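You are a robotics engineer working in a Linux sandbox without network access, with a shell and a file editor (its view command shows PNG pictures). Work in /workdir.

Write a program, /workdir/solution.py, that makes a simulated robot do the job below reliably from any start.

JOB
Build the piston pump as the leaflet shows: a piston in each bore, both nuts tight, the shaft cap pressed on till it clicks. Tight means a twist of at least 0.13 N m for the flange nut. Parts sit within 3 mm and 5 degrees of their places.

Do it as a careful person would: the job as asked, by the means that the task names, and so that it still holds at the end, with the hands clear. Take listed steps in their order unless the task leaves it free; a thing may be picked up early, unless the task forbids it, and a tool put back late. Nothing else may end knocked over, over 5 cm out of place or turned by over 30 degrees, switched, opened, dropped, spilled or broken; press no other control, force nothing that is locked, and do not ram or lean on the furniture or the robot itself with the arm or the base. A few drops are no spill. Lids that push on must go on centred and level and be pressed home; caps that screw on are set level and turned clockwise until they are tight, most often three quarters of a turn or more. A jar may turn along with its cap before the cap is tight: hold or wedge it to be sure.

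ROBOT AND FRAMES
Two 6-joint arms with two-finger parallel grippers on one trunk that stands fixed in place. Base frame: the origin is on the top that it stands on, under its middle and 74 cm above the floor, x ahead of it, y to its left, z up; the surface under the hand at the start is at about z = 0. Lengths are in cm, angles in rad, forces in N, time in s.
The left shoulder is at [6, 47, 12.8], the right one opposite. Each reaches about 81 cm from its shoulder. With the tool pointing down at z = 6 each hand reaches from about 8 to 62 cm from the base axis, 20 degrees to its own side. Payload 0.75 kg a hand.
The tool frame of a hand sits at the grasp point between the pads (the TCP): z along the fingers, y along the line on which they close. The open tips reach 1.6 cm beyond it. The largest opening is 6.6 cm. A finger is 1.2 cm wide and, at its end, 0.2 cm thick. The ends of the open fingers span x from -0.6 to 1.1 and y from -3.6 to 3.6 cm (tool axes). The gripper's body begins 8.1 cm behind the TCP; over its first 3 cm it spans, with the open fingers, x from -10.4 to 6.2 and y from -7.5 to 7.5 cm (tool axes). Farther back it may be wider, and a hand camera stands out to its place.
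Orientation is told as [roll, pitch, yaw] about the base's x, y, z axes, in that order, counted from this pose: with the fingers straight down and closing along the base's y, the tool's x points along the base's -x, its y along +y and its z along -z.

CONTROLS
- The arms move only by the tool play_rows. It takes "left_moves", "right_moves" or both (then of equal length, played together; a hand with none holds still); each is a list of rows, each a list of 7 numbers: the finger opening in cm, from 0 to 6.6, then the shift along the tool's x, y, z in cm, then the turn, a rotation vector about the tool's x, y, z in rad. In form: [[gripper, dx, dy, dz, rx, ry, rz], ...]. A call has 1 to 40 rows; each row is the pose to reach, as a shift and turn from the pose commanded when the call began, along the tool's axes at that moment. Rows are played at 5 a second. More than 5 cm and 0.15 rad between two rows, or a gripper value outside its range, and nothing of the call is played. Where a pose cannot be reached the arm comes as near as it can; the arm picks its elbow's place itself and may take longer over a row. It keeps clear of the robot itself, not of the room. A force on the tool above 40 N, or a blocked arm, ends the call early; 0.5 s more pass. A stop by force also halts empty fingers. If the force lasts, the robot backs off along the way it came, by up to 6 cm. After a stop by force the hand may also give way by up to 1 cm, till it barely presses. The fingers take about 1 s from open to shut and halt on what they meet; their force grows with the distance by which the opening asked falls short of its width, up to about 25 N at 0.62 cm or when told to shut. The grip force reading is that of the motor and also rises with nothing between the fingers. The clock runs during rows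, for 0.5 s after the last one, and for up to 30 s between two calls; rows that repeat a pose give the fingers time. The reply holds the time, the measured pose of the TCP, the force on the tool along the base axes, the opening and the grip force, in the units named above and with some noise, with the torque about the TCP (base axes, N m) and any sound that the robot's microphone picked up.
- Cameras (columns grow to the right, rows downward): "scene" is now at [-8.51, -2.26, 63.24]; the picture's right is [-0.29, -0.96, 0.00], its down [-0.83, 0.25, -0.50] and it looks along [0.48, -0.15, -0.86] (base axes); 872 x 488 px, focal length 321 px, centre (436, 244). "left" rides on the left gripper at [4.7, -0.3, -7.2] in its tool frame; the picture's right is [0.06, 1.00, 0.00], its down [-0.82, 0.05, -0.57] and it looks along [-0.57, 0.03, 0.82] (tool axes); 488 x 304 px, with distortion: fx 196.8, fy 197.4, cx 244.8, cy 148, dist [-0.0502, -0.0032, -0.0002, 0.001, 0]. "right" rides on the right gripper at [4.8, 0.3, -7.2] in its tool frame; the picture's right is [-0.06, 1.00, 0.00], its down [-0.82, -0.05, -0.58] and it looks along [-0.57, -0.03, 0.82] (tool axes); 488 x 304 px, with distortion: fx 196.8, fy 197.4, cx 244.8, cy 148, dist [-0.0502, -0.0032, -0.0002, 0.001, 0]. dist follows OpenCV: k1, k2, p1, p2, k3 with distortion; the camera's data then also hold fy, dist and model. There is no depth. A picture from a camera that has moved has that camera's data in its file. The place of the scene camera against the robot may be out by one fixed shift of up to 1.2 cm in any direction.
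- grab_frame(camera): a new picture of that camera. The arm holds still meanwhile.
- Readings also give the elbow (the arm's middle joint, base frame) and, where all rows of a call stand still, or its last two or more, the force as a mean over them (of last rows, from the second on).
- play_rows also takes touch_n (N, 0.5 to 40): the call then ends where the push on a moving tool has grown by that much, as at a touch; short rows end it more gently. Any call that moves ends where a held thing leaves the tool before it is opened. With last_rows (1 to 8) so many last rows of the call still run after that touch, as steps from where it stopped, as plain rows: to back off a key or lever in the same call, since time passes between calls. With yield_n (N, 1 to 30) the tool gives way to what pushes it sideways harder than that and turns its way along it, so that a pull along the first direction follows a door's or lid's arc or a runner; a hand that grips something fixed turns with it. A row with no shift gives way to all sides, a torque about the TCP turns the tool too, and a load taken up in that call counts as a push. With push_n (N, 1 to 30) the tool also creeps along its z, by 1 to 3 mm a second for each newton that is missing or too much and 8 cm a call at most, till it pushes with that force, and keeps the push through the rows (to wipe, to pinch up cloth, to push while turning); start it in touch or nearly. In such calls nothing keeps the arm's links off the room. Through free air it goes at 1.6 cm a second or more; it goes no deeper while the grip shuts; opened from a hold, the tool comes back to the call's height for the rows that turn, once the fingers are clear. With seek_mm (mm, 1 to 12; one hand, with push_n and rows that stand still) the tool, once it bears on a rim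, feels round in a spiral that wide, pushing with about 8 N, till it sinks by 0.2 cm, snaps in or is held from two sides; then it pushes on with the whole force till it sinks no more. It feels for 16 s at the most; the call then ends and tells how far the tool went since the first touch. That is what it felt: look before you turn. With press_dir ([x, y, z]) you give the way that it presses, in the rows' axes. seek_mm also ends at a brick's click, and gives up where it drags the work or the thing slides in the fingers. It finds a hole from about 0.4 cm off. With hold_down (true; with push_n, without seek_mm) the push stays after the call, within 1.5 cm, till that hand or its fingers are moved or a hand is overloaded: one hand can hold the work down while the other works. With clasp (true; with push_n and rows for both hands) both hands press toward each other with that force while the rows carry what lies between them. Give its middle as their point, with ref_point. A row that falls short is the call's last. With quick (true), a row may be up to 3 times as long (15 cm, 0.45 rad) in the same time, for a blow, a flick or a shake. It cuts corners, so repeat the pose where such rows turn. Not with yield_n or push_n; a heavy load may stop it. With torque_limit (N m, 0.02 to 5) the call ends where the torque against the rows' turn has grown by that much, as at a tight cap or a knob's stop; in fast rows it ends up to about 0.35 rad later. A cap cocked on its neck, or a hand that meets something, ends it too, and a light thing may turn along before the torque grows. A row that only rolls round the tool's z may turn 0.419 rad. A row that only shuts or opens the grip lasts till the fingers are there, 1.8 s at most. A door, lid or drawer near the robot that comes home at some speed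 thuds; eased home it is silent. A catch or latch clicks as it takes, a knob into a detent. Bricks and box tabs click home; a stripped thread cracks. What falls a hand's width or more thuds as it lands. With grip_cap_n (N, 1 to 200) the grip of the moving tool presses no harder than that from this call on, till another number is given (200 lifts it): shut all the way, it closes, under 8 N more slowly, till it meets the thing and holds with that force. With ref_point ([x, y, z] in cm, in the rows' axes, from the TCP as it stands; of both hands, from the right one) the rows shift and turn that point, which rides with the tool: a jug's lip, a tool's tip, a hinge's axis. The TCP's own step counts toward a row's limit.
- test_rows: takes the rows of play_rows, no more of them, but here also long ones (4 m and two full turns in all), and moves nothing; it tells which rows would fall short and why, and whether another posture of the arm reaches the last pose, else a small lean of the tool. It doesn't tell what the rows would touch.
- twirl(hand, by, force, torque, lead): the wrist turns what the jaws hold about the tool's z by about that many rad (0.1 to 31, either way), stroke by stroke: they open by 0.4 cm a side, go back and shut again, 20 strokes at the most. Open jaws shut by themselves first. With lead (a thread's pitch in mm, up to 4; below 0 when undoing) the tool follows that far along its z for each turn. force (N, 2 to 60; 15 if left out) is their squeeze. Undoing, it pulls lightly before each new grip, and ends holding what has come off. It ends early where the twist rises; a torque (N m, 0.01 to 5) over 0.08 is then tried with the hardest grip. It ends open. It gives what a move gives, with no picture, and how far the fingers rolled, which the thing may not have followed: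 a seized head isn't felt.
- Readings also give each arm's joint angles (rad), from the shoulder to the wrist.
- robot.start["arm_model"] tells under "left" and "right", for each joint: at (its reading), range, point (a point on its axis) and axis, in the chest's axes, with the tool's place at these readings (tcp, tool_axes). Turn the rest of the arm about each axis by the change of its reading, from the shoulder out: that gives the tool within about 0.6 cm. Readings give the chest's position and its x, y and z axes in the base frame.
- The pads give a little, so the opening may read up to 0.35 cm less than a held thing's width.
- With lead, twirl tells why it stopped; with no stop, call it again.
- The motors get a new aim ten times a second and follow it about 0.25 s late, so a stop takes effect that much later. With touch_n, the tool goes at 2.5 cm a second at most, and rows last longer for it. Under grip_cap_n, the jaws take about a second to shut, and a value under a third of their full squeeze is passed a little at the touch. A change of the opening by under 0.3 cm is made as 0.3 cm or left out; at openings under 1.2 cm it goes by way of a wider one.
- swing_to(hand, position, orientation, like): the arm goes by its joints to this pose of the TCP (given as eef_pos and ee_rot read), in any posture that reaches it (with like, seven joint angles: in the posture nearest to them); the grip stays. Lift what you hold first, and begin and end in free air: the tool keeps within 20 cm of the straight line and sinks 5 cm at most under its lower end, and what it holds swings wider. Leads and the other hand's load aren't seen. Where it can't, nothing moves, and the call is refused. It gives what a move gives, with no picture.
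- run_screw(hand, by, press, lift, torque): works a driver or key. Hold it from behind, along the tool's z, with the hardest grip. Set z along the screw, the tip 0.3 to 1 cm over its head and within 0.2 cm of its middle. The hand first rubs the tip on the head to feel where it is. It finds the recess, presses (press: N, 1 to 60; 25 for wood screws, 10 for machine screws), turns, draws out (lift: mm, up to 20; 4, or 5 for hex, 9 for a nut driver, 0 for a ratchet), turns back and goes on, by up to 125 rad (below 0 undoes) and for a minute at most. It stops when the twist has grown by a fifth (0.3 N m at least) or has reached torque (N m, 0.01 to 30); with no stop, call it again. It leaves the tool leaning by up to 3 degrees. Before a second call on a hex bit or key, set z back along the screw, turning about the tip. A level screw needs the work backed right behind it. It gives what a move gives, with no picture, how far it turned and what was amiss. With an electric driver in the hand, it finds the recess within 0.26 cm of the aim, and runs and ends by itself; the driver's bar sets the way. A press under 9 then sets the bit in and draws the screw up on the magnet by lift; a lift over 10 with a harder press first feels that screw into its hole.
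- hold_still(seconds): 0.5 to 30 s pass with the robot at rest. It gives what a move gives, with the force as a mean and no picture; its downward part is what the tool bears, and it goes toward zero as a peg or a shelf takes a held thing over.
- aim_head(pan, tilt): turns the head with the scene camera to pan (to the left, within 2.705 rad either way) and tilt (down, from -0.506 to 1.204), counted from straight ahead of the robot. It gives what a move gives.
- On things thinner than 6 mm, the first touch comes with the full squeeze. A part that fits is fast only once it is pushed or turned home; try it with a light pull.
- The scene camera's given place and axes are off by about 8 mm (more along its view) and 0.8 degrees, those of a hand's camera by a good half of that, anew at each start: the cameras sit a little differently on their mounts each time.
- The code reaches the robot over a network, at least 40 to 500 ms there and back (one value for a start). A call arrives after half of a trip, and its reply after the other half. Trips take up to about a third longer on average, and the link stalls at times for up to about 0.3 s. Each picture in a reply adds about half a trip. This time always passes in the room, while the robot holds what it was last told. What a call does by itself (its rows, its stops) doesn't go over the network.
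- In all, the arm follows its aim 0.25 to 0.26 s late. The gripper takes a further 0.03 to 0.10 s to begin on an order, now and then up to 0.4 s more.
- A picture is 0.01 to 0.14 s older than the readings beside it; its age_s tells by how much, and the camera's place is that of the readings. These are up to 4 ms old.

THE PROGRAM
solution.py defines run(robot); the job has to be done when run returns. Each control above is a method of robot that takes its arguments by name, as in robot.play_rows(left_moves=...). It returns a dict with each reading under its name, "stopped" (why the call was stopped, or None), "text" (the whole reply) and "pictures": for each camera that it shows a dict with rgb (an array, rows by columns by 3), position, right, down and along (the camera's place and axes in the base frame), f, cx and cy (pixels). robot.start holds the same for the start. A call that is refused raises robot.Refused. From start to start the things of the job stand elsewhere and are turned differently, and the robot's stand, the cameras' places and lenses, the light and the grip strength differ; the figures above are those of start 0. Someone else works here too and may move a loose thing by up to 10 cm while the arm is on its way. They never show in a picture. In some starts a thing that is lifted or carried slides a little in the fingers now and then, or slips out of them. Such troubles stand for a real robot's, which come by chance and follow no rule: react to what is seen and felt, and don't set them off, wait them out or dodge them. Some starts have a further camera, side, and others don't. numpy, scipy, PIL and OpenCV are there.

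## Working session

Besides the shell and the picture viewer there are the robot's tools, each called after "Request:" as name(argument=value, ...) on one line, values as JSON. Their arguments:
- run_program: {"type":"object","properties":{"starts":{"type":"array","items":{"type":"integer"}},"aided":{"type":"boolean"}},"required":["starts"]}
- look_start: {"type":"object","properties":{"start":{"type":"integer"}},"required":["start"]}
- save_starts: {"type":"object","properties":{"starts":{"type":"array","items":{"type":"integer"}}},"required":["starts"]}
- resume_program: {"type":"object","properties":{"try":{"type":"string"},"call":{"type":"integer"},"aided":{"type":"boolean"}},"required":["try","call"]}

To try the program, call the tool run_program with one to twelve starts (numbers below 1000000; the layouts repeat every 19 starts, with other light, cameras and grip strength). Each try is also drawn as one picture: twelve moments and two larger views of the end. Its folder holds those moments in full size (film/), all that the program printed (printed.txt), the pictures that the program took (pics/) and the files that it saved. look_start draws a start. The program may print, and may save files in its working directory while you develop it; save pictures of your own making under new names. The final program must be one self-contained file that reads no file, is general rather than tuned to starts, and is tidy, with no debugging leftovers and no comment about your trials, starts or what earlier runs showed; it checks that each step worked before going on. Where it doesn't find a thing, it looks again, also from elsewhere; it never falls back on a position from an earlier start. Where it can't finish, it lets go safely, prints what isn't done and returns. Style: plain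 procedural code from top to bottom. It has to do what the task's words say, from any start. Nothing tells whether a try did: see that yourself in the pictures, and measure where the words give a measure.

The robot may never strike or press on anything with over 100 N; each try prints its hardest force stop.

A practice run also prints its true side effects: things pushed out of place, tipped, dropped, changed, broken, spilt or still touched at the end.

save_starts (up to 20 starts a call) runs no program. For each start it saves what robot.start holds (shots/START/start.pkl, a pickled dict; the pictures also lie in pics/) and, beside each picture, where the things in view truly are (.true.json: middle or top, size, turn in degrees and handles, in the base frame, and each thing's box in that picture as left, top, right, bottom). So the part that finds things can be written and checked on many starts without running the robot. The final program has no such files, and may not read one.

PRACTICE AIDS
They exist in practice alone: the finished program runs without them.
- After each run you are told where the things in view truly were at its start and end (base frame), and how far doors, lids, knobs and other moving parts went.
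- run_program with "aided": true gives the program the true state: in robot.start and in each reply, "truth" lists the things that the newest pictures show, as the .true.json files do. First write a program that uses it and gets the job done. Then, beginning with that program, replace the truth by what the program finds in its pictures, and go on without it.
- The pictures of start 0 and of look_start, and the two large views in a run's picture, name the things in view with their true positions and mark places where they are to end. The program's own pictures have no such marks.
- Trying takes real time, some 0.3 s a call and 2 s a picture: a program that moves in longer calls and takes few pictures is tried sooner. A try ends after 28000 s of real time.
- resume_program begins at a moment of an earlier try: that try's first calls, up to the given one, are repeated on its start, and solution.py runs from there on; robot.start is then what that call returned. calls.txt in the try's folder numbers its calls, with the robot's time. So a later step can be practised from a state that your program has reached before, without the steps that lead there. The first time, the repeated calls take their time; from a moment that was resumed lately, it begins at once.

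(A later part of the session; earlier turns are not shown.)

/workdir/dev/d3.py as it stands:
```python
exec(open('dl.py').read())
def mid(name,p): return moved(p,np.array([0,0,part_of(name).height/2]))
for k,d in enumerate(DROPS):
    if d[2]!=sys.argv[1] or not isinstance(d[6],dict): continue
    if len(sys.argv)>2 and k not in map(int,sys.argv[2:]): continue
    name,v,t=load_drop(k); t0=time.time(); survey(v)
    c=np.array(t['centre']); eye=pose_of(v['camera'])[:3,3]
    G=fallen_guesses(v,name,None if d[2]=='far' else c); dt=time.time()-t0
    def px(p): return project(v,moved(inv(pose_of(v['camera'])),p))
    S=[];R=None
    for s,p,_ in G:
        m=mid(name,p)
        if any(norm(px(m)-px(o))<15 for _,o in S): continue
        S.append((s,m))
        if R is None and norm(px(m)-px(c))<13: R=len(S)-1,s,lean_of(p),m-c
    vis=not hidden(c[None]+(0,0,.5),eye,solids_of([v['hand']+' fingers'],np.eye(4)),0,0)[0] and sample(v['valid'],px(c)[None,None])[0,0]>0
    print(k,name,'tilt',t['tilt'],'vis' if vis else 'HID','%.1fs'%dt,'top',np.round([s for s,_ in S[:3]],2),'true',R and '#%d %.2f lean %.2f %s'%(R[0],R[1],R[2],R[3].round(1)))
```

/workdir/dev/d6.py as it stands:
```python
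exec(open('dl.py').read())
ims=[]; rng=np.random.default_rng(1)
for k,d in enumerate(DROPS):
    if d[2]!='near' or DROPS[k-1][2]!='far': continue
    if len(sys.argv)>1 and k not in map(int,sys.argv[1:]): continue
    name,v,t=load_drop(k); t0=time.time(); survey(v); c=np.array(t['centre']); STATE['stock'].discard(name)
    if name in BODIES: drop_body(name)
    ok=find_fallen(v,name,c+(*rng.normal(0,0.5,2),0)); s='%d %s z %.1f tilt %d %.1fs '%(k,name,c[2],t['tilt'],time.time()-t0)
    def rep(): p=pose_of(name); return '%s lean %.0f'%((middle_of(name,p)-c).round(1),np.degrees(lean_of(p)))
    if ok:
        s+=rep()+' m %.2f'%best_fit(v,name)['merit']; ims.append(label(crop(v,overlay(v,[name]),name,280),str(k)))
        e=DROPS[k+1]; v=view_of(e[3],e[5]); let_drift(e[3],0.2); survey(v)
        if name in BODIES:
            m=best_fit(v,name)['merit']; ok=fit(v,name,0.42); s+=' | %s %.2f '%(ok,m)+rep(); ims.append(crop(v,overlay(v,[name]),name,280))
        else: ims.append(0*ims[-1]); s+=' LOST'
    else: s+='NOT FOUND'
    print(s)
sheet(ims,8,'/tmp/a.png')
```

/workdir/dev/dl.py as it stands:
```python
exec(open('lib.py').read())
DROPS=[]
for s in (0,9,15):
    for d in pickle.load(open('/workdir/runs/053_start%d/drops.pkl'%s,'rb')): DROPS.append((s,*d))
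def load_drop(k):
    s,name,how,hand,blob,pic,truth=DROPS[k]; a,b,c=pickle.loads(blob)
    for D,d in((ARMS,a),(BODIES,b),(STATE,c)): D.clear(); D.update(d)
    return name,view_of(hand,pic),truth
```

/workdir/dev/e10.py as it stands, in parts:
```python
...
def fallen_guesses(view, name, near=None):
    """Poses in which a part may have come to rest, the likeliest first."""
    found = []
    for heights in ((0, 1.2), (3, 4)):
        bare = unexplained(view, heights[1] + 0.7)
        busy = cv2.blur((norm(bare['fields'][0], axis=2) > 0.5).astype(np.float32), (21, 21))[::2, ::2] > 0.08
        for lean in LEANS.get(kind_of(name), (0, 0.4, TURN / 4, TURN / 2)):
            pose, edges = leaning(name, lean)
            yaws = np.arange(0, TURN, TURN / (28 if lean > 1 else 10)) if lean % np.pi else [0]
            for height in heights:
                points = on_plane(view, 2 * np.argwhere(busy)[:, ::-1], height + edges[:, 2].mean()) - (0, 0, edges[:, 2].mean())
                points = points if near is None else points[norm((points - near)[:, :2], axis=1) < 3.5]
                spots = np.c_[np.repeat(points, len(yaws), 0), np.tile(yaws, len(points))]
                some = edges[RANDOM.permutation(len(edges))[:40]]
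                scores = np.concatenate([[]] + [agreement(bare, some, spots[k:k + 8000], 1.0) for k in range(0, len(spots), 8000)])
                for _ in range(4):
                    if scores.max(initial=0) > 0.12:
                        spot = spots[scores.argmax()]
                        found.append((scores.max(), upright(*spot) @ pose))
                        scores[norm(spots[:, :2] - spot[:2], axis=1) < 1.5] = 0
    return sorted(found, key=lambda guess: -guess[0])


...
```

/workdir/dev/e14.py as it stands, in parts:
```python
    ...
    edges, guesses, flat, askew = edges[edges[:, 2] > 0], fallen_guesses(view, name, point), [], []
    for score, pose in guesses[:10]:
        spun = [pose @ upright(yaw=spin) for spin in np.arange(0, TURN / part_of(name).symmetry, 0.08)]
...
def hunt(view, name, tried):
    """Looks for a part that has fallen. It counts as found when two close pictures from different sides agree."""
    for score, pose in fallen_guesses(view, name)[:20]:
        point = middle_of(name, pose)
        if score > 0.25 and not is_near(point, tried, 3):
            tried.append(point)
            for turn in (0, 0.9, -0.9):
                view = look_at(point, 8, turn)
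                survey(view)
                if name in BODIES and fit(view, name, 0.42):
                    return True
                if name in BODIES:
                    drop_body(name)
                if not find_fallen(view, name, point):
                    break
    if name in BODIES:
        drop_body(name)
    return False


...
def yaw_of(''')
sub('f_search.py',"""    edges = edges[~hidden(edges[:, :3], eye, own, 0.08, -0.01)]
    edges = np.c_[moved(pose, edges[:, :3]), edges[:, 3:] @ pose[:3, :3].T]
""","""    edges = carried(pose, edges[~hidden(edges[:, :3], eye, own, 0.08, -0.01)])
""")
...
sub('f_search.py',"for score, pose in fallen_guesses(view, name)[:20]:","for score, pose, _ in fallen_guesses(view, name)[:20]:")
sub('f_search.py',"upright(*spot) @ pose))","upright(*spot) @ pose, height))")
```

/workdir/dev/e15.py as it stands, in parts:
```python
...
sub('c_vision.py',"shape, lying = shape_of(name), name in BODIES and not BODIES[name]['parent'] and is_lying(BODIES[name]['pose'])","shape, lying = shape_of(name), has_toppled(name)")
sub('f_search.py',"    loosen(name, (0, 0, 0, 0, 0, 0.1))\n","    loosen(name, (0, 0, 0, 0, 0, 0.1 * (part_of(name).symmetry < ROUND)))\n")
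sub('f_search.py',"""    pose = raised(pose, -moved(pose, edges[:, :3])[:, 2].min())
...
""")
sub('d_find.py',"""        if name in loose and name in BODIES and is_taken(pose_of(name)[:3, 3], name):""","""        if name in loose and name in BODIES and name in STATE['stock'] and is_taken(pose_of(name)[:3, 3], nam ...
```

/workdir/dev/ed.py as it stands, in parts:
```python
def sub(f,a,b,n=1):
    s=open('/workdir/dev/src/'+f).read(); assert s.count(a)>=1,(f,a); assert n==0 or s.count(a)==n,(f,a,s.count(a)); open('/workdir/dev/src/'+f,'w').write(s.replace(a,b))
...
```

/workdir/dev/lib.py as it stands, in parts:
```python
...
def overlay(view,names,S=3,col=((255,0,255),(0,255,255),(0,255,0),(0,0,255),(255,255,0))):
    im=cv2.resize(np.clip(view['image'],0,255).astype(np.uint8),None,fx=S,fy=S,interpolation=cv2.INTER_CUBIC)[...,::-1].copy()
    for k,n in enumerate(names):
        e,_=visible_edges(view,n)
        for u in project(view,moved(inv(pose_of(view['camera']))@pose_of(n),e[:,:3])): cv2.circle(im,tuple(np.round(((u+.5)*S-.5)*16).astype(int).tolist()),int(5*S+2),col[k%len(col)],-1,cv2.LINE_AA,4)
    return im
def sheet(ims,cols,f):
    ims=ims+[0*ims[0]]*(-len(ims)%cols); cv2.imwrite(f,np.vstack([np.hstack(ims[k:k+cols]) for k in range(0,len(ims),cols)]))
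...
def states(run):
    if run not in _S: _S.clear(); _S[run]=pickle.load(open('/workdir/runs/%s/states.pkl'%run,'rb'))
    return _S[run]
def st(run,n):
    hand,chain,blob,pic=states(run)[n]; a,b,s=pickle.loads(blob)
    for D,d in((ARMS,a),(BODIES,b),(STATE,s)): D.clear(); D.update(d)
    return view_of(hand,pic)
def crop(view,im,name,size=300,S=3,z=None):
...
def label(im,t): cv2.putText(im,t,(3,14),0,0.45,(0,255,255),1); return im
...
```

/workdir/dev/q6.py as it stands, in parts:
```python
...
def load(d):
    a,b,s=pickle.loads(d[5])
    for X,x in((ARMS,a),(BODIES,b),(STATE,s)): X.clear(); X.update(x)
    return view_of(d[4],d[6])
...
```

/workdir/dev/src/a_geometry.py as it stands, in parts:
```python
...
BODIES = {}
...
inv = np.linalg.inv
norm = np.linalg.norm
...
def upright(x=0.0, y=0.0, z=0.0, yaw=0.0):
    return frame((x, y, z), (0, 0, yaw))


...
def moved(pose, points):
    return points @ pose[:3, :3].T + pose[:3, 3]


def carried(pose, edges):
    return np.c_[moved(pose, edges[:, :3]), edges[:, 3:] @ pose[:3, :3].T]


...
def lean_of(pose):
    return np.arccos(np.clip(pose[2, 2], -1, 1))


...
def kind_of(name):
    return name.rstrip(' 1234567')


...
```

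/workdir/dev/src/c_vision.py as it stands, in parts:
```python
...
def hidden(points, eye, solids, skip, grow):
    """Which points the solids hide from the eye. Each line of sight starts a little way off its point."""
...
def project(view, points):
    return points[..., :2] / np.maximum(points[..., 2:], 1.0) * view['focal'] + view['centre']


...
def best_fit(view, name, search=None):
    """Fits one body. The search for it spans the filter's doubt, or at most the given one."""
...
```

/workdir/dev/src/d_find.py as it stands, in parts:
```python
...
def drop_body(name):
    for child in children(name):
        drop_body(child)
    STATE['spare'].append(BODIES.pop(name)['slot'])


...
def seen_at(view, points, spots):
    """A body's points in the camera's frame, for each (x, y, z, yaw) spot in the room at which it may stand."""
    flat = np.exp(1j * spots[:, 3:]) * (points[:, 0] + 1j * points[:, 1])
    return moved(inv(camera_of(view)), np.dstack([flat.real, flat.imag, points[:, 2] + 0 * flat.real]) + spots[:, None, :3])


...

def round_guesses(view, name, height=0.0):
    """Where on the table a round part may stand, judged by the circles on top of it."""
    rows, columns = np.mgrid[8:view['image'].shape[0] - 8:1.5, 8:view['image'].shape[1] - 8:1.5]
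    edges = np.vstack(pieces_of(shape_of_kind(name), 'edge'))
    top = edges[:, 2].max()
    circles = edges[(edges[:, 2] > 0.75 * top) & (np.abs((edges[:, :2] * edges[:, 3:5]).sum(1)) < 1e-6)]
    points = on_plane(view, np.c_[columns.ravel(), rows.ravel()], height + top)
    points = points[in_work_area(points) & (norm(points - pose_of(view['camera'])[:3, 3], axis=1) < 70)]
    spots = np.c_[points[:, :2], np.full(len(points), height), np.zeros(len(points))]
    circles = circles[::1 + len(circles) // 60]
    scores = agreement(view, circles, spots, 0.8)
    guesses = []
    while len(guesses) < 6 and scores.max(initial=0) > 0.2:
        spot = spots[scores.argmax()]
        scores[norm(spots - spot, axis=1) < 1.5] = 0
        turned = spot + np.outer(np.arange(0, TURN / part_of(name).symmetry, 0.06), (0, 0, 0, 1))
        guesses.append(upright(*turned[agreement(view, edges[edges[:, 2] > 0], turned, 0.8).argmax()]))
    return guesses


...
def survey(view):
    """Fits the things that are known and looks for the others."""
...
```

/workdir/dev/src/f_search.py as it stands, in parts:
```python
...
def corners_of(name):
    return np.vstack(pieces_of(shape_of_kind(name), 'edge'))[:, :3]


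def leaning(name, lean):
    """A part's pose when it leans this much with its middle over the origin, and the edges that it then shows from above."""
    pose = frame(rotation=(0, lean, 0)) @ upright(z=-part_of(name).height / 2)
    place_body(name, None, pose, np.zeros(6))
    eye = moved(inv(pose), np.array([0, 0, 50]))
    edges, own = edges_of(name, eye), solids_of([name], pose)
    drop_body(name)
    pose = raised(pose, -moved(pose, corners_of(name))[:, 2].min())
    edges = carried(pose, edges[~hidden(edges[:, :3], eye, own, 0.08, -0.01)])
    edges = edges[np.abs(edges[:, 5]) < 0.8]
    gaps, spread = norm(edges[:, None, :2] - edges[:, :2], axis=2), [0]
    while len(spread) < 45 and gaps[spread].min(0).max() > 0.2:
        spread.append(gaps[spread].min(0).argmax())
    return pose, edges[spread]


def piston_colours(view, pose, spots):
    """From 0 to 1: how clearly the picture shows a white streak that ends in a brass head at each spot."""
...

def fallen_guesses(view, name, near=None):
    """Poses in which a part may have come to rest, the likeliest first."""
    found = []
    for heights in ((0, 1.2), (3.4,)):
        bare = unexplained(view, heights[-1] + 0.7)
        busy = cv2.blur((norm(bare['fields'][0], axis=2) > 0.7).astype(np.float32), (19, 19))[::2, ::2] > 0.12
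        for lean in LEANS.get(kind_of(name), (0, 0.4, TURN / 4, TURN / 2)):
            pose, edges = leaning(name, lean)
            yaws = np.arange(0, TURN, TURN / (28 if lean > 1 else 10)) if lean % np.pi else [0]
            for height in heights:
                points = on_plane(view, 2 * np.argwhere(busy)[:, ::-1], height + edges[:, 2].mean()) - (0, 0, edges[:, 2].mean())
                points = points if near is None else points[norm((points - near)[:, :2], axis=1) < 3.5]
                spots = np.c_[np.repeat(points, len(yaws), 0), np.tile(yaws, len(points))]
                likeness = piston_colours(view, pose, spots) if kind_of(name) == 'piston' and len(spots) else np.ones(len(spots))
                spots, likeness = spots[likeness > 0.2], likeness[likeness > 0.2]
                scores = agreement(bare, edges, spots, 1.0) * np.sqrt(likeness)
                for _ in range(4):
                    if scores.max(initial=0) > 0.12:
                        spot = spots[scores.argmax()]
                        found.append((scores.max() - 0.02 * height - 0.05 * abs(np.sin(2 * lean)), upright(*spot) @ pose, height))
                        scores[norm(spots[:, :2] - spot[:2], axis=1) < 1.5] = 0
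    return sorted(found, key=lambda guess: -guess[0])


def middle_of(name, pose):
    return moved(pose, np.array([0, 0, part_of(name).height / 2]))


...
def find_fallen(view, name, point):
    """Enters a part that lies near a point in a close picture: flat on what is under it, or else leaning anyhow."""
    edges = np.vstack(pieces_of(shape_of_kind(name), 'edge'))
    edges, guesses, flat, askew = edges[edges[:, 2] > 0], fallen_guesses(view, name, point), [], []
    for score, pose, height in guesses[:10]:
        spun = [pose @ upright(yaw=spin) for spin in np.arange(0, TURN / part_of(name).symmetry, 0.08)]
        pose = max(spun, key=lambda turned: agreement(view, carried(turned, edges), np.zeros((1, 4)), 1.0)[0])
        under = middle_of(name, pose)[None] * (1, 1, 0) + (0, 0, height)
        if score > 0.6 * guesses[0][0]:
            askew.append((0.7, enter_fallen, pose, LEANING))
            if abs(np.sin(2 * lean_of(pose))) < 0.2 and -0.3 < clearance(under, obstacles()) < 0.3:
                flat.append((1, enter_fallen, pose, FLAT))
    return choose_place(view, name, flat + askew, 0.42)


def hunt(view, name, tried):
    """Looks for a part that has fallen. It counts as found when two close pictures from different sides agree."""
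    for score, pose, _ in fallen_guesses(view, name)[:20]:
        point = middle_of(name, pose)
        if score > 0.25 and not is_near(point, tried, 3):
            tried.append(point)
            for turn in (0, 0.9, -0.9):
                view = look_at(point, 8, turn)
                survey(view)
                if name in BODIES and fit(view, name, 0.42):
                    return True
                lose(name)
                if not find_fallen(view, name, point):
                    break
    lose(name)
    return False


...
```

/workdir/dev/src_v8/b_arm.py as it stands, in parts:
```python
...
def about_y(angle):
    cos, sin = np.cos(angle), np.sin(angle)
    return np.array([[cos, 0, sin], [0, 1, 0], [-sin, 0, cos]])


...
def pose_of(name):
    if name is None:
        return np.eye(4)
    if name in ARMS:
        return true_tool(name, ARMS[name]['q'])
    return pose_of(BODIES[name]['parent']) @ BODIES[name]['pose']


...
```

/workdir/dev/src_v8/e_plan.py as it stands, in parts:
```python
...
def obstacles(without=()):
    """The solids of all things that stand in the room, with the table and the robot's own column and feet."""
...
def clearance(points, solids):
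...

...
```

View /tmp/a.png

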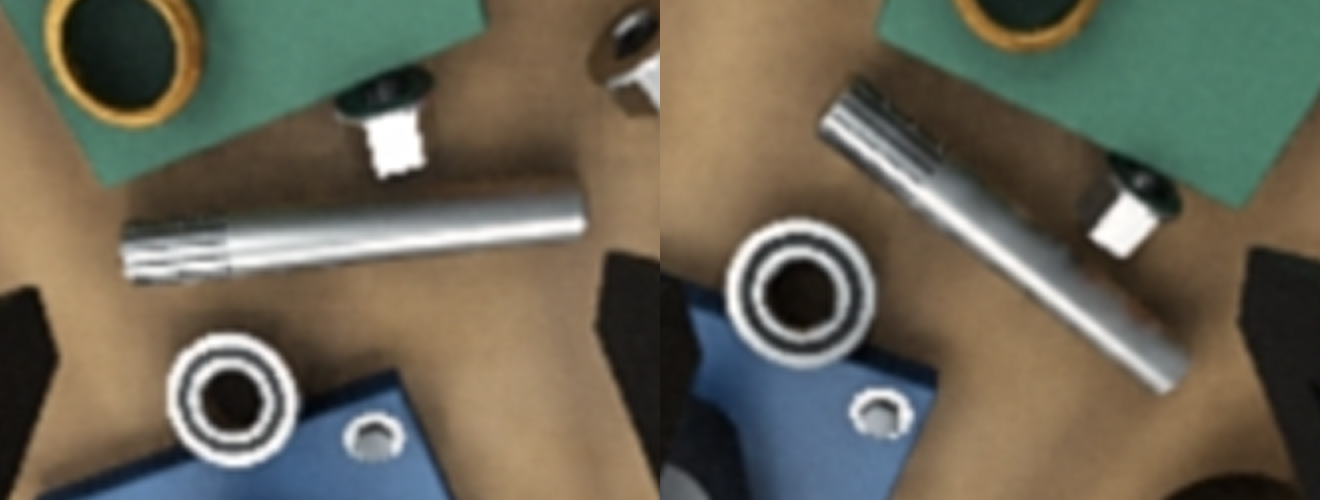

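```bash
cd /workdir/dev; cat > e16.py <<'E'
from ed import *
sub('f_search.py',"""        under = middle_of(name, pose)[None] * (1, 1, 0) + (0, 0, height)
""","")
sub('f_search.py',"-0.3 < clearance(under, obstacles()) < 0.3","abs(clearance(moved(pose, corners_of(name)), obstacles())) < 0.3")
sub('f_search.py',"for score, pose, height in guesses[:10]:","for score, pose in guesses[:10]:")
sub('f_search.py',"for score, pose, _ in fallen_guesses(view, name)[:20]:","for score, pose in fallen_guesses(view, name)[:20]:")
sub('f_search.py',"upright(*spot) @ pose, height))","upright(*spot) @ pose))")
sub('f_search.py',"((0, 1.2), (3.4,))","((0, 1.2), (3, 4))")
E
PYTHONPATH=. python3 e16.py; sed -i 's/for s,p,_ in G/for s,p in G/' d3.py; python3 d6.py 62 88 116
cat > d10.py <<'E'
exec(open('dl.py').read())
ims=[]
name,v,t=load_drop(120); c=np.array(t['centre']); u=(project(v,moved(inv(pose_of(v['camera'])),c))*2).astype(int); ims.append(cv2.resize(overlay(v,[],2),(810,504)))
for run,name,looks,c in (('051_start17','retainer',(107,119),None),('052_start16','retainer',(113,122),(44.5,18,2.4)),('052_start29','piston 7',(348,354),(14.4,6,0.7))):
    for n in sorted(states(run)):
        if not looks[0]<=n<=looks[1]: continue
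        v=st(run,n); survey(v)
        if name in BODIES: drop_body(name)
        G=fallen_guesses(v,name); print(run,n,[(round(float(s),2),middle_of(name,p).round(1).tolist()) for s,p in G[:3]])
        if G and find_fallen(v,name,middle_of(name,G[0][1])):
            p=pose_of(name); print('    ->',middle_of(name,p),'lean %.2f'%lean_of(p),'m %.2f'%best_fit(v,name)['merit'])
            if len(ims)<6: ims.append(label(cv2.resize(overlay(v,[name],2),(810,504)),run+' %d'%n))
sheet(ims,2,'/tmp/a.png')
E
python3 d10.py
```

```text
62 piston 6 z 3.6 tilt 87 2.1s [ 0.2 -0.2  0.1] lean 88 m 0.54 | True 0.60 [-0.  -0.1  0.2] lean 88
88 collar z 1.3 tilt 29 3.4s [-0.2 -0.1 -0.3] lean 28 m 0.65 | True 0.68 [-0.1 -0.  -0.2] lean 29
116 piston 2 z 1.2 tilt 71 2.2s [-0.  -0.   0.2] lean 74 m 0.78 | True 0.67 [ 0.  -0.1  0.2] lean 74Traceback (most recent call last):
  File "/workdir/dev/d10.py", line 7, in <module>
    v=st(run,n); survey(v)
                 ~~~~~~^^^
  File "src", line 935, in survey
  File "src", line 865, in choose
KeyError: 'leads'
```

View /tmp/a.png

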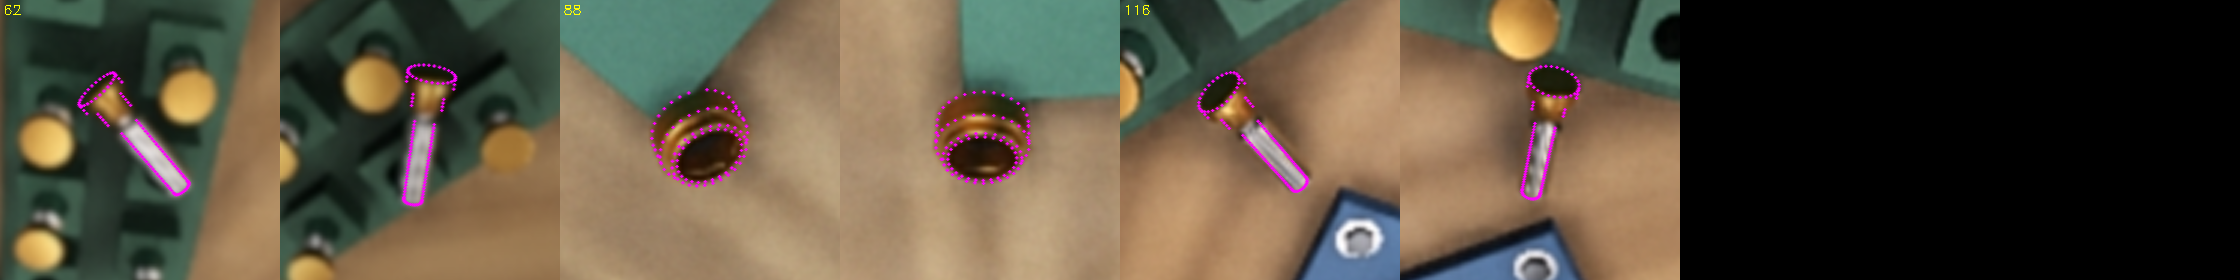

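```bash
cd /workdir/dev; sed -i "s/    return view_of(hand,pic)/    STATE.setdefault('leads',[]); return view_of(hand,pic)/" lib.py; python3 d10.py
```

```text
051_start17 107 [(0.36, [55.1, 2.1, 5.0]), (0.33, [54.3, 2.9, 6.0]), (0.31, [44.2, 13.7, 1.2])]
    -> [54.67  -0.446  3.369] lean 0.88 m 0.95
051_start17 109 [(0.45, [73.8, 17.4, 5.0]), (0.42, [72.4, 16.4, 6.0]), (0.42, [73.5, 15.8, 5.0])]
    -> [71.748 14.973  6.453] lean 0.65 m 0.91
051_start17 111 [(0.41, [54.6, 6.0, 2.0]), (0.38, [50.8, 2.2, 5.0]), (0.38, [50.8, 0.4, 5.0])]
    -> [55.197  6.886  2.26 ] lean 0.68 m 0.81
051_start17 113 [(0.53, [65.3, 20.0, 2.0]), (0.52, [65.1, 18.0, 2.0]), (0.5, [63.9, 20.5, 3.2])]
    -> [65.239 20.054  1.902] lean 0.69 m 0.91
051_start17 115 [(0.71, [13.9, -14.9, 2.0]), (0.68, [14.6, -13.6, 3.2]), (0.6, [15.8, -11.6, 5.0])]
    -> [ 15.558 -11.477   5.872] lean 0.73 m 0.69
051_start17 117 [(0.53, [43.6, 14.3, 2.4]), (0.45, [54.5, 3.2, 2.0]), (0.42, [44.0, 14.0, 1.2])]
    -> [43.436 14.322  2.8  ] lean 0.42 m 0.87
051_start17 119 [(0.42, [47.3, 21.6, 2.0]), (0.4, [47.1, 19.9, 2.0]), (0.38, [47.4, 23.2, 2.0])]
    -> [47.306 21.65   2.005] lean 0.72 m 0.92
052_start16 113 [(0.56, [54.5, 1.6, 5.0]), (0.51, [53.7, 2.3, 6.0]), (0.41, [52.6, -9.0, 5.0])]
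    -> [54.562  1.723  4.839] lean 0.76 m 0.90
052_start16 115 [(0.51, [44.6, 18.0, 2.4]), (0.5, [44.9, 17.8, 1.2]), (0.44, [44.5, 18.1, 3.2])]
    -> [44.417 18.115  3.135] lean 0.00 m 0.65
052_start16 117 [(0.66, [53.7, 1.7, 5.0]), (0.62, [52.9, 2.7, 6.0]), (0.48, [54.5, 3.2, 5.0])]
    -> [53.013  2.788  6.184] lean 0.65 m 0.23
052_start16 119 [(0.62, [54.3, 3.2, 5.0]), (0.58, [53.2, 3.9, 6.0]), (0.53, [57.2, 59.2, 2.0])]
    -> [54.378  3.212  5.293] lean 0.59 m 0.60
052_start16 121 [(0.48, [54.3, 0.8, 5.0]), (0.44, [52.5, -8.9, 5.0]), (0.44, [44.6, 18.0, 2.4])]
    -> [54.227  0.812  4.89 ] lean 0.79 m 0.92
052_start29 348 [(0.53, [13.2, 5.4, 0.7]), (0.49, [13.5, 5.8, 1.9]), (0.48, [13.4, 5.6, 1.3])]
    -> [13.89   5.953  2.843] lean 1.78 m 0.74
052_start29 350 [(0.05, [51.1, 17.7, 4.3]), (0.03, [50.3, 17.5, 5.3])]
    -> [51.328 18.546  4.101] lean 1.02 m 0.47
052_start29 352 [(0.53, [13.1, 5.2, 0.7]), (0.5, [13.2, 5.7, 1.9]), (0.48, [13.1, 5.5, 1.3])]
    -> [13.2    5.244  0.675] lean 1.51 m 0.61
052_start29 354 [(0.46, [13.3, 5.6, 0.7]), (0.44, [13.4, 5.6, 1.3]), (0.43, [13.8, 6.1, 1.9])]
    -> [13.628  5.937  1.368] lean 1.79 m 0.71
```

View /tmp/a.png

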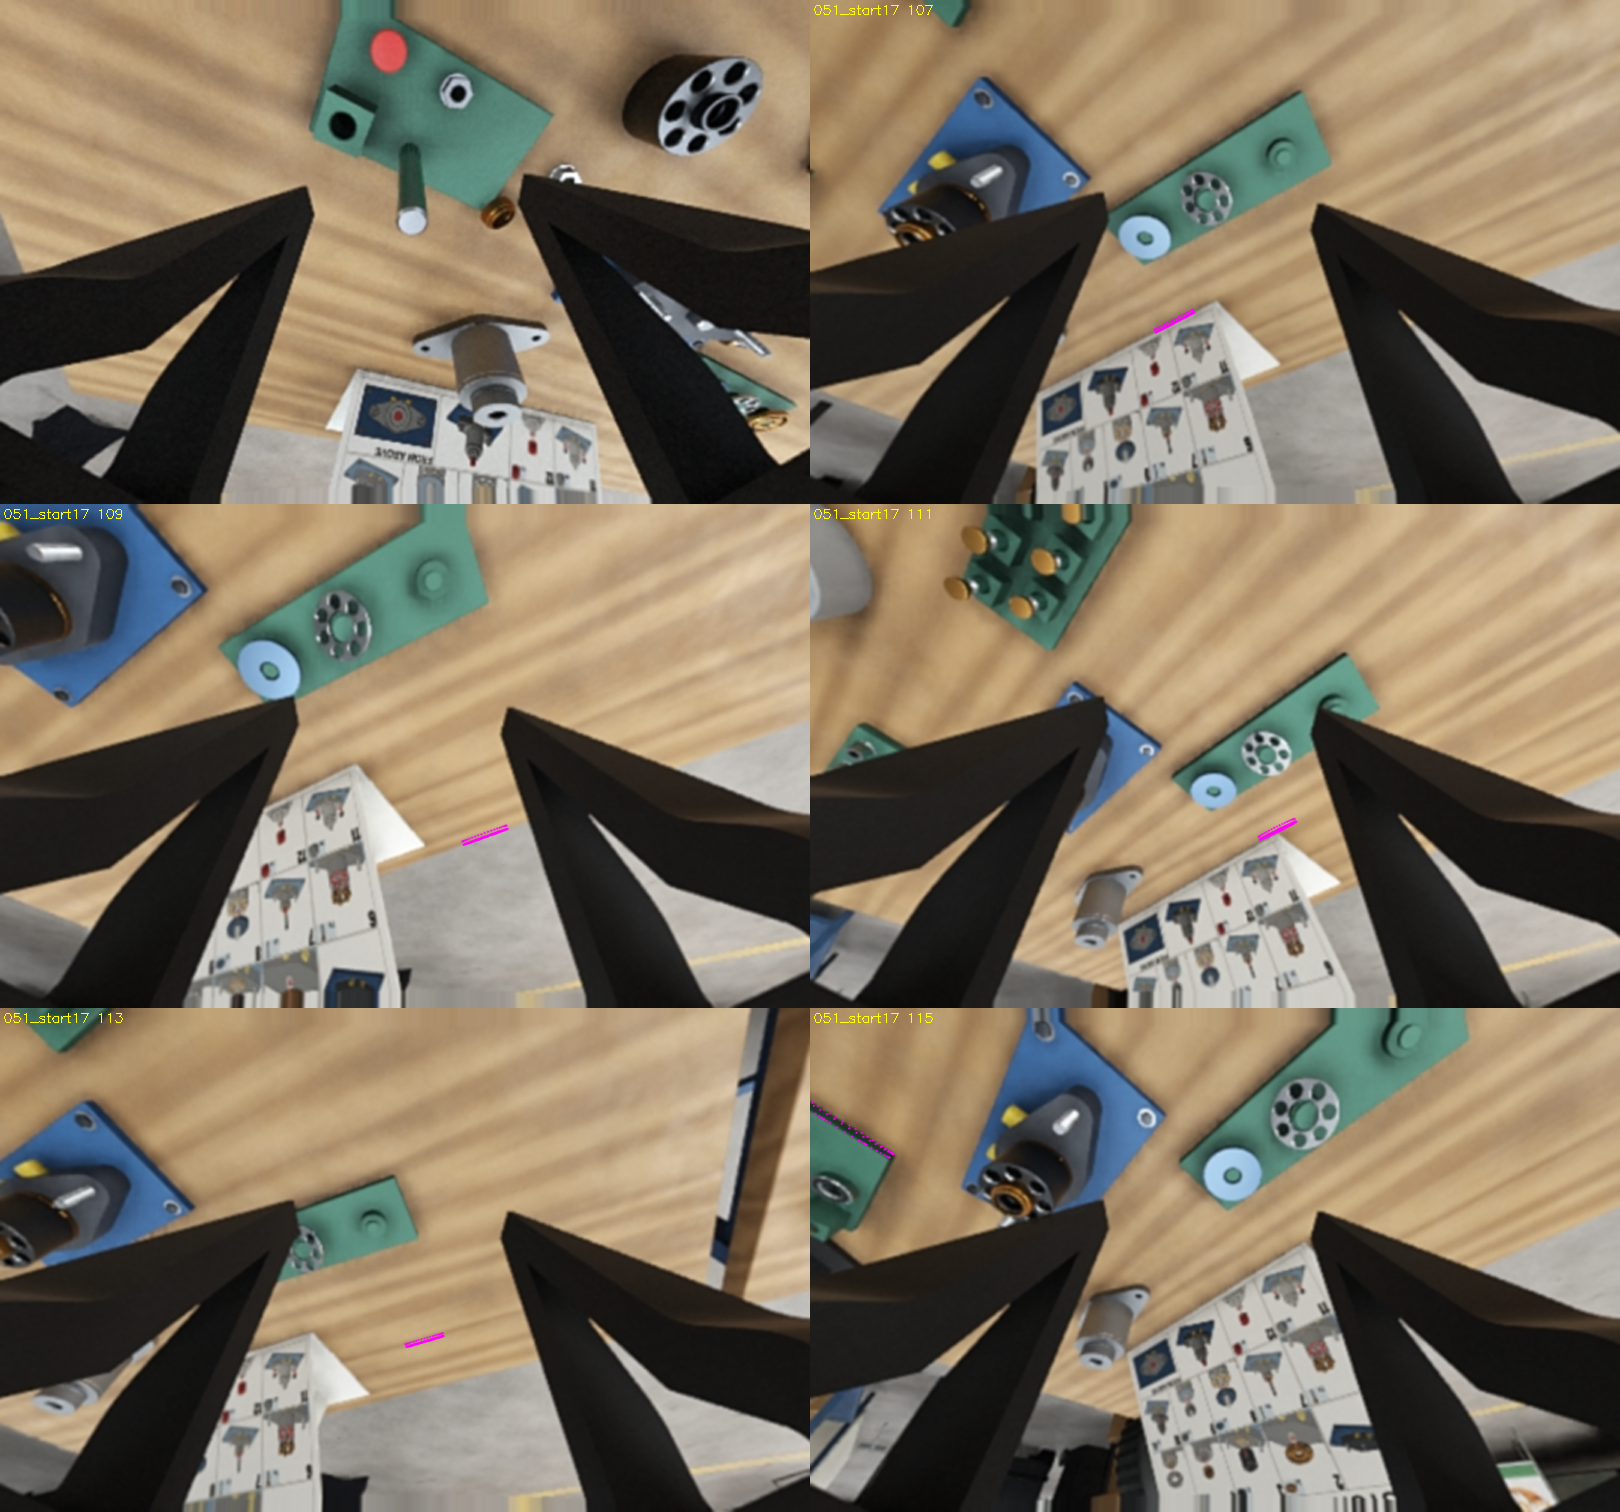

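```bash
cd /workdir/dev; cat > e17.py <<'E'
from ed import *
sub('f_search.py',"""    edges = carried(pose, edges[~hidden(edges[:, :3], eye, own, 0.08, -0.01)])
""","""    edges = edges[~hidden(edges[:, :3], eye, own, 0.08, -0.01)]
    edges = carried(pose, edges if np.sin(lean) > 0.8 else circles_of(edges))
""")
sub('d_find.py',"""def round_guesses(""",'''def circles_of(edges):
    """The edges that stay the same as a part turns about its axis."""
    return edges[(np.abs((edges[:, :2] * edges[:, 3:5]).sum(1)) < 1e-6) & (edges[:, 5] == 0)]


def round_guesses(''')
sub('d_find.py',"circles = edges[(edges[:, 2] > 0.75 * top) & (np.abs((edges[:, :2] * edges[:, 3:5]).sum(1)) < 1e-6)]","circles = circles_of(edges[edges[:, 2] > 0.75 * top])")
sub('f_search.py',"""                likeness = piston_colours(view, pose, spots) if kind_of(name) == 'piston' and len(spots) else np.ones(len(spots))
                spots, likeness = spots[likeness > 0.2], likeness[likeness > 0.2]
""","""                likeness = piston_colours(view, pose, spots) if kind_of(name) == 'piston' else facing(view, lean, spots)
                spots, likeness = spots[likeness > 0.2], likeness[likeness > 0.2]
""")
sub('f_search.py',"""                spots = np.c_[np.repeat(points, len(yaws), 0), np.tile(yaws, len(points))]
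""","""                if not len(points):
                    continue
                spots = np.c_[np.repeat(points, len(yaws), 0), np.tile(yaws, len(points))]
""")
sub('f_search.py',"def fallen_guesses(",'''def facing(view, lean, spots):
    """From 0 to 1: how well a leaning part would face the camera at each spot. Seen edge on, any line would do for it."""
    foot, top = seen_at(view, np.array([(0, 0, 0), about_y(lean * (lean < 1))[:, 2]]), spots).transpose(1, 0, 2)
    return np.clip(((foot - top) * foot).sum(1) / norm(foot, axis=1) * 5 - 2.8, 0, 1)


def fallen_guesses(''')
E
PYTHONPATH=. python3 e17.py; sed -i 's/if len(ims)<6: ims.append(label(cv2.resize(overlay(v,\[name\],2),(810,504)),run+. %d.%n))/ims.append(label(crop(v,overlay(v,[name],4),name,300,4),run+" %d"%n))/; s/; ims.append(cv2.resize(overlay(v,\[\],2),(810,504)))//; s/sheet(ims,2/sheet(ims,5/' d10.py; python3 d10.py
```

```text
051_start17 107 [(0.37, [43.9, 13.9, 1.2]), (0.36, [43.6, 14.1, 2.0]), (0.35, [43.5, 14.2, 2.4])]
    -> [43.51  14.174  2.49 ] lean 0.43 m 0.70
051_start17 109 [(0.39, [43.5, 14.1, 2.0]), (0.38, [43.4, 14.4, 3.2]), (0.37, [43.6, 13.8, 1.2])]
    -> [43.367 14.271  2.664] lean 0.46 m 0.60
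051_start17 111 [(0.36, [44.4, 13.7, 1.2]), (0.32, [43.8, 14.1, 2.0]), (0.32, [43.6, 14.2, 2.4])]
    -> [43.587 14.132  2.343] lean 0.43 m 0.70
051_start17 113 [(0.25, [45.6, 22.0, 0.2]), (0.24, [45.0, 22.8, 1.2]), (0.21, [45.1, 22.4, 1.4])]
051_start17 115 [(0.52, [43.5, 14.1, 2.4]), (0.51, [43.1, 14.2, 3.2]), (0.51, [44.0, 14.0, 1.2])]
    -> [43.282 14.214  2.675] lean 0.36 m 0.83
051_start17 117 [(0.51, [43.6, 14.3, 2.4]), (0.47, [44.0, 14.0, 1.4]), (0.47, [44.0, 14.0, 1.2])]
    -> [43.447 14.318  2.802] lean 0.42 m 0.87
051_start17 119 [(0.44, [43.5, 14.2, 2.4]), (0.38, [44.1, 13.6, 0.2]), (0.38, [44.3, 13.8, 1.2])]
    -> [43.219 14.355  2.747] lean 0.43 m 0.81
052_start16 113 [(0.48, [44.3, 18.0, 2.4]), (0.48, [44.2, 18.0, 3.2]), (0.46, [44.8, 17.9, 1.2])]
    -> [44.37  17.982  2.375] lean 0.28 m 0.73
052_start16 115 [(0.57, [44.4, 18.1, 3.2]), (0.53, [44.5, 18.1, 2.4]), (0.51, [44.2, 18.2, 4.2])]
    -> [44.417 18.115  3.135] lean 0.00 m 0.65
052_start16 117 [(0.21, [47.6, 31.0, 0.2]), (0.2, [48.1, 30.5, 1.2]), (0.19, [47.7, 30.5, 2.0])]
052_start16 119 [(0.33, [44.6, 18.1, 2.4]), (0.32, [43.8, 18.9, 4.2]), (0.32, [44.2, 18.5, 3.2])]
    -> [44.59  18.041  2.299] lean 0.30 m 0.73
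052_start16 121 [(0.4, [45.1, 18.2, 1.2]), (0.39, [45.5, 18.4, 0.2]), (0.39, [44.8, 18.1, 2.0])]
    -> [44.645 18.048  2.212] lean 0.35 m 0.78
052_start29 348 [(0.53, [13.2, 5.4, 0.7]), (0.49, [13.5, 5.8, 1.9]), (0.48, [13.4, 5.6, 1.3])]
    -> [14.119  6.197  3.263] lean 1.81 m 0.75
052_start29 350 [(0.05, [51.1, 17.7, 4.3]), (0.03, [50.3, 17.5, 5.3])]
    -> [51.228 17.679  4.313] lean 1.12 m 0.52
052_start29 352 [(0.53, [13.1, 5.2, 0.7]), (0.5, [13.2, 5.7, 1.9]), (0.48, [13.1, 5.5, 1.3])]
    -> [13.204  5.244  0.675] lean 1.51 m 0.61
052_start29 354 [(0.46, [13.3, 5.6, 0.7]), (0.44, [13.4, 5.6, 1.3]), (0.43, [13.8, 6.1, 1.9])]
    -> [13.617  5.877  1.259] lean 1.79 m 0.71
```

View /tmp/a.png

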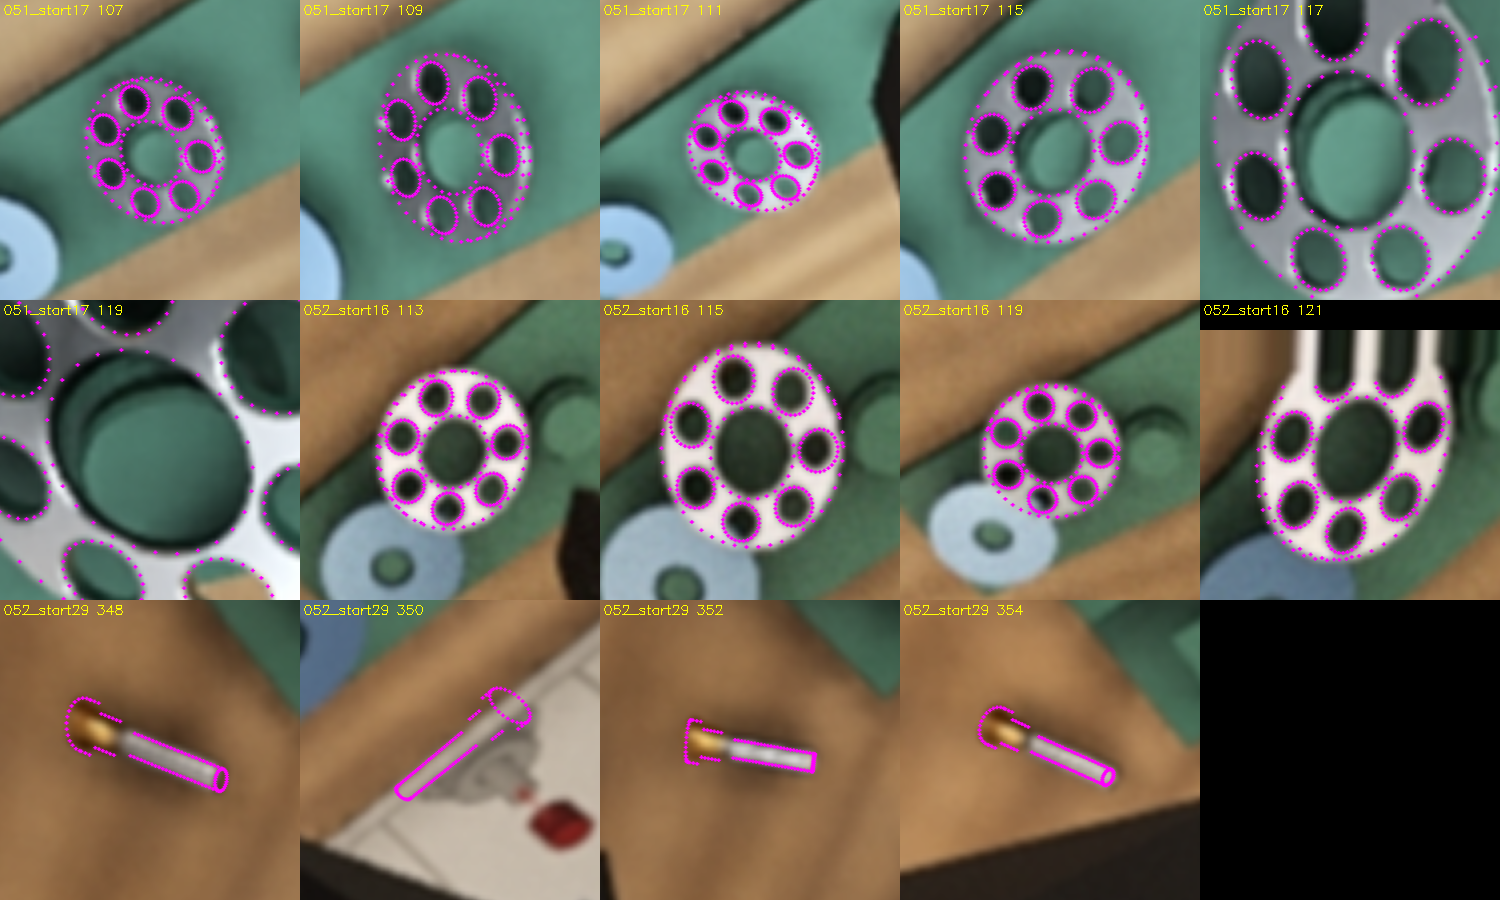

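```bash
cd /workdir/dev; grep -n -B12 -A12 "meet the robot" ../runs/053_start15/trace.txt | grep -v "    fit" | cut -c1-200 | head -50; grep -l "meet the robot" ../runs/05*/trace.txt; python3 - <<'E'
import pickle
L=pickle.load(open('/workdir/runs/053_start15/log.pkl','rb'))
for k,(n,kw,r) in enumerate(L):
    if isinstance(r,dict) and 'meet' in r.get('text',''): print(k,[l for l in r['text'].split('\n') if 'meet' in l or 'right_e' in l or 'right_j' in l])
E
```

```text
../runs/051_start13/trace.txt
../runs/051_start16/trace.txt
../runs/051_start29/trace.txt
195 ['right_eef_pos: [20.33, -40.8, 4.68]', 'right_ee_rot: [-0.016, -0.274, 0.522]', 'right_joint angles: [0.379, -0.733, 0.0, 2.834, 0.033, 0.768, -0.162]', 'right_elbow: [-8.5, -52.8, 39.1]', "right hand out of reach, approached as far as the arm can: row 5 (row 5: the arm would meet the robot's body; short by 0.5 cm and 0.017 rad)"]
196 ['right_eef_pos: [20.24, -40.88, 4.86]', 'right_ee_rot: [-0.016, -0.269, 0.524]', 'right_joint angles: [0.375, -0.742, 0.0, 2.829, 0.033, 0.785, -0.168]', 'right_elbow: [-8.81, -52.81, 38.9]', "right hand out of reach, approached as far as the arm can: row 7 (row 7: the arm would meet the robot's body; short by 0.5 cm and 0.017 rad)"]
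197 ['right_eef_pos: [19.71, -41.08, 5.01]', 'right_ee_rot: [-0.003, -0.235, 0.519]', 'right_joint angles: [0.367, -0.745, 0.0, 2.819, 0.042, 0.836, -0.176]', 'right_elbow: [-8.9, -52.71, 38.91]', "right hand out of reach, approached as far as the arm can: row 7 (row 7: the arm would meet the robot's body; short by 0.8 cm and 0.017 rad)"]
```

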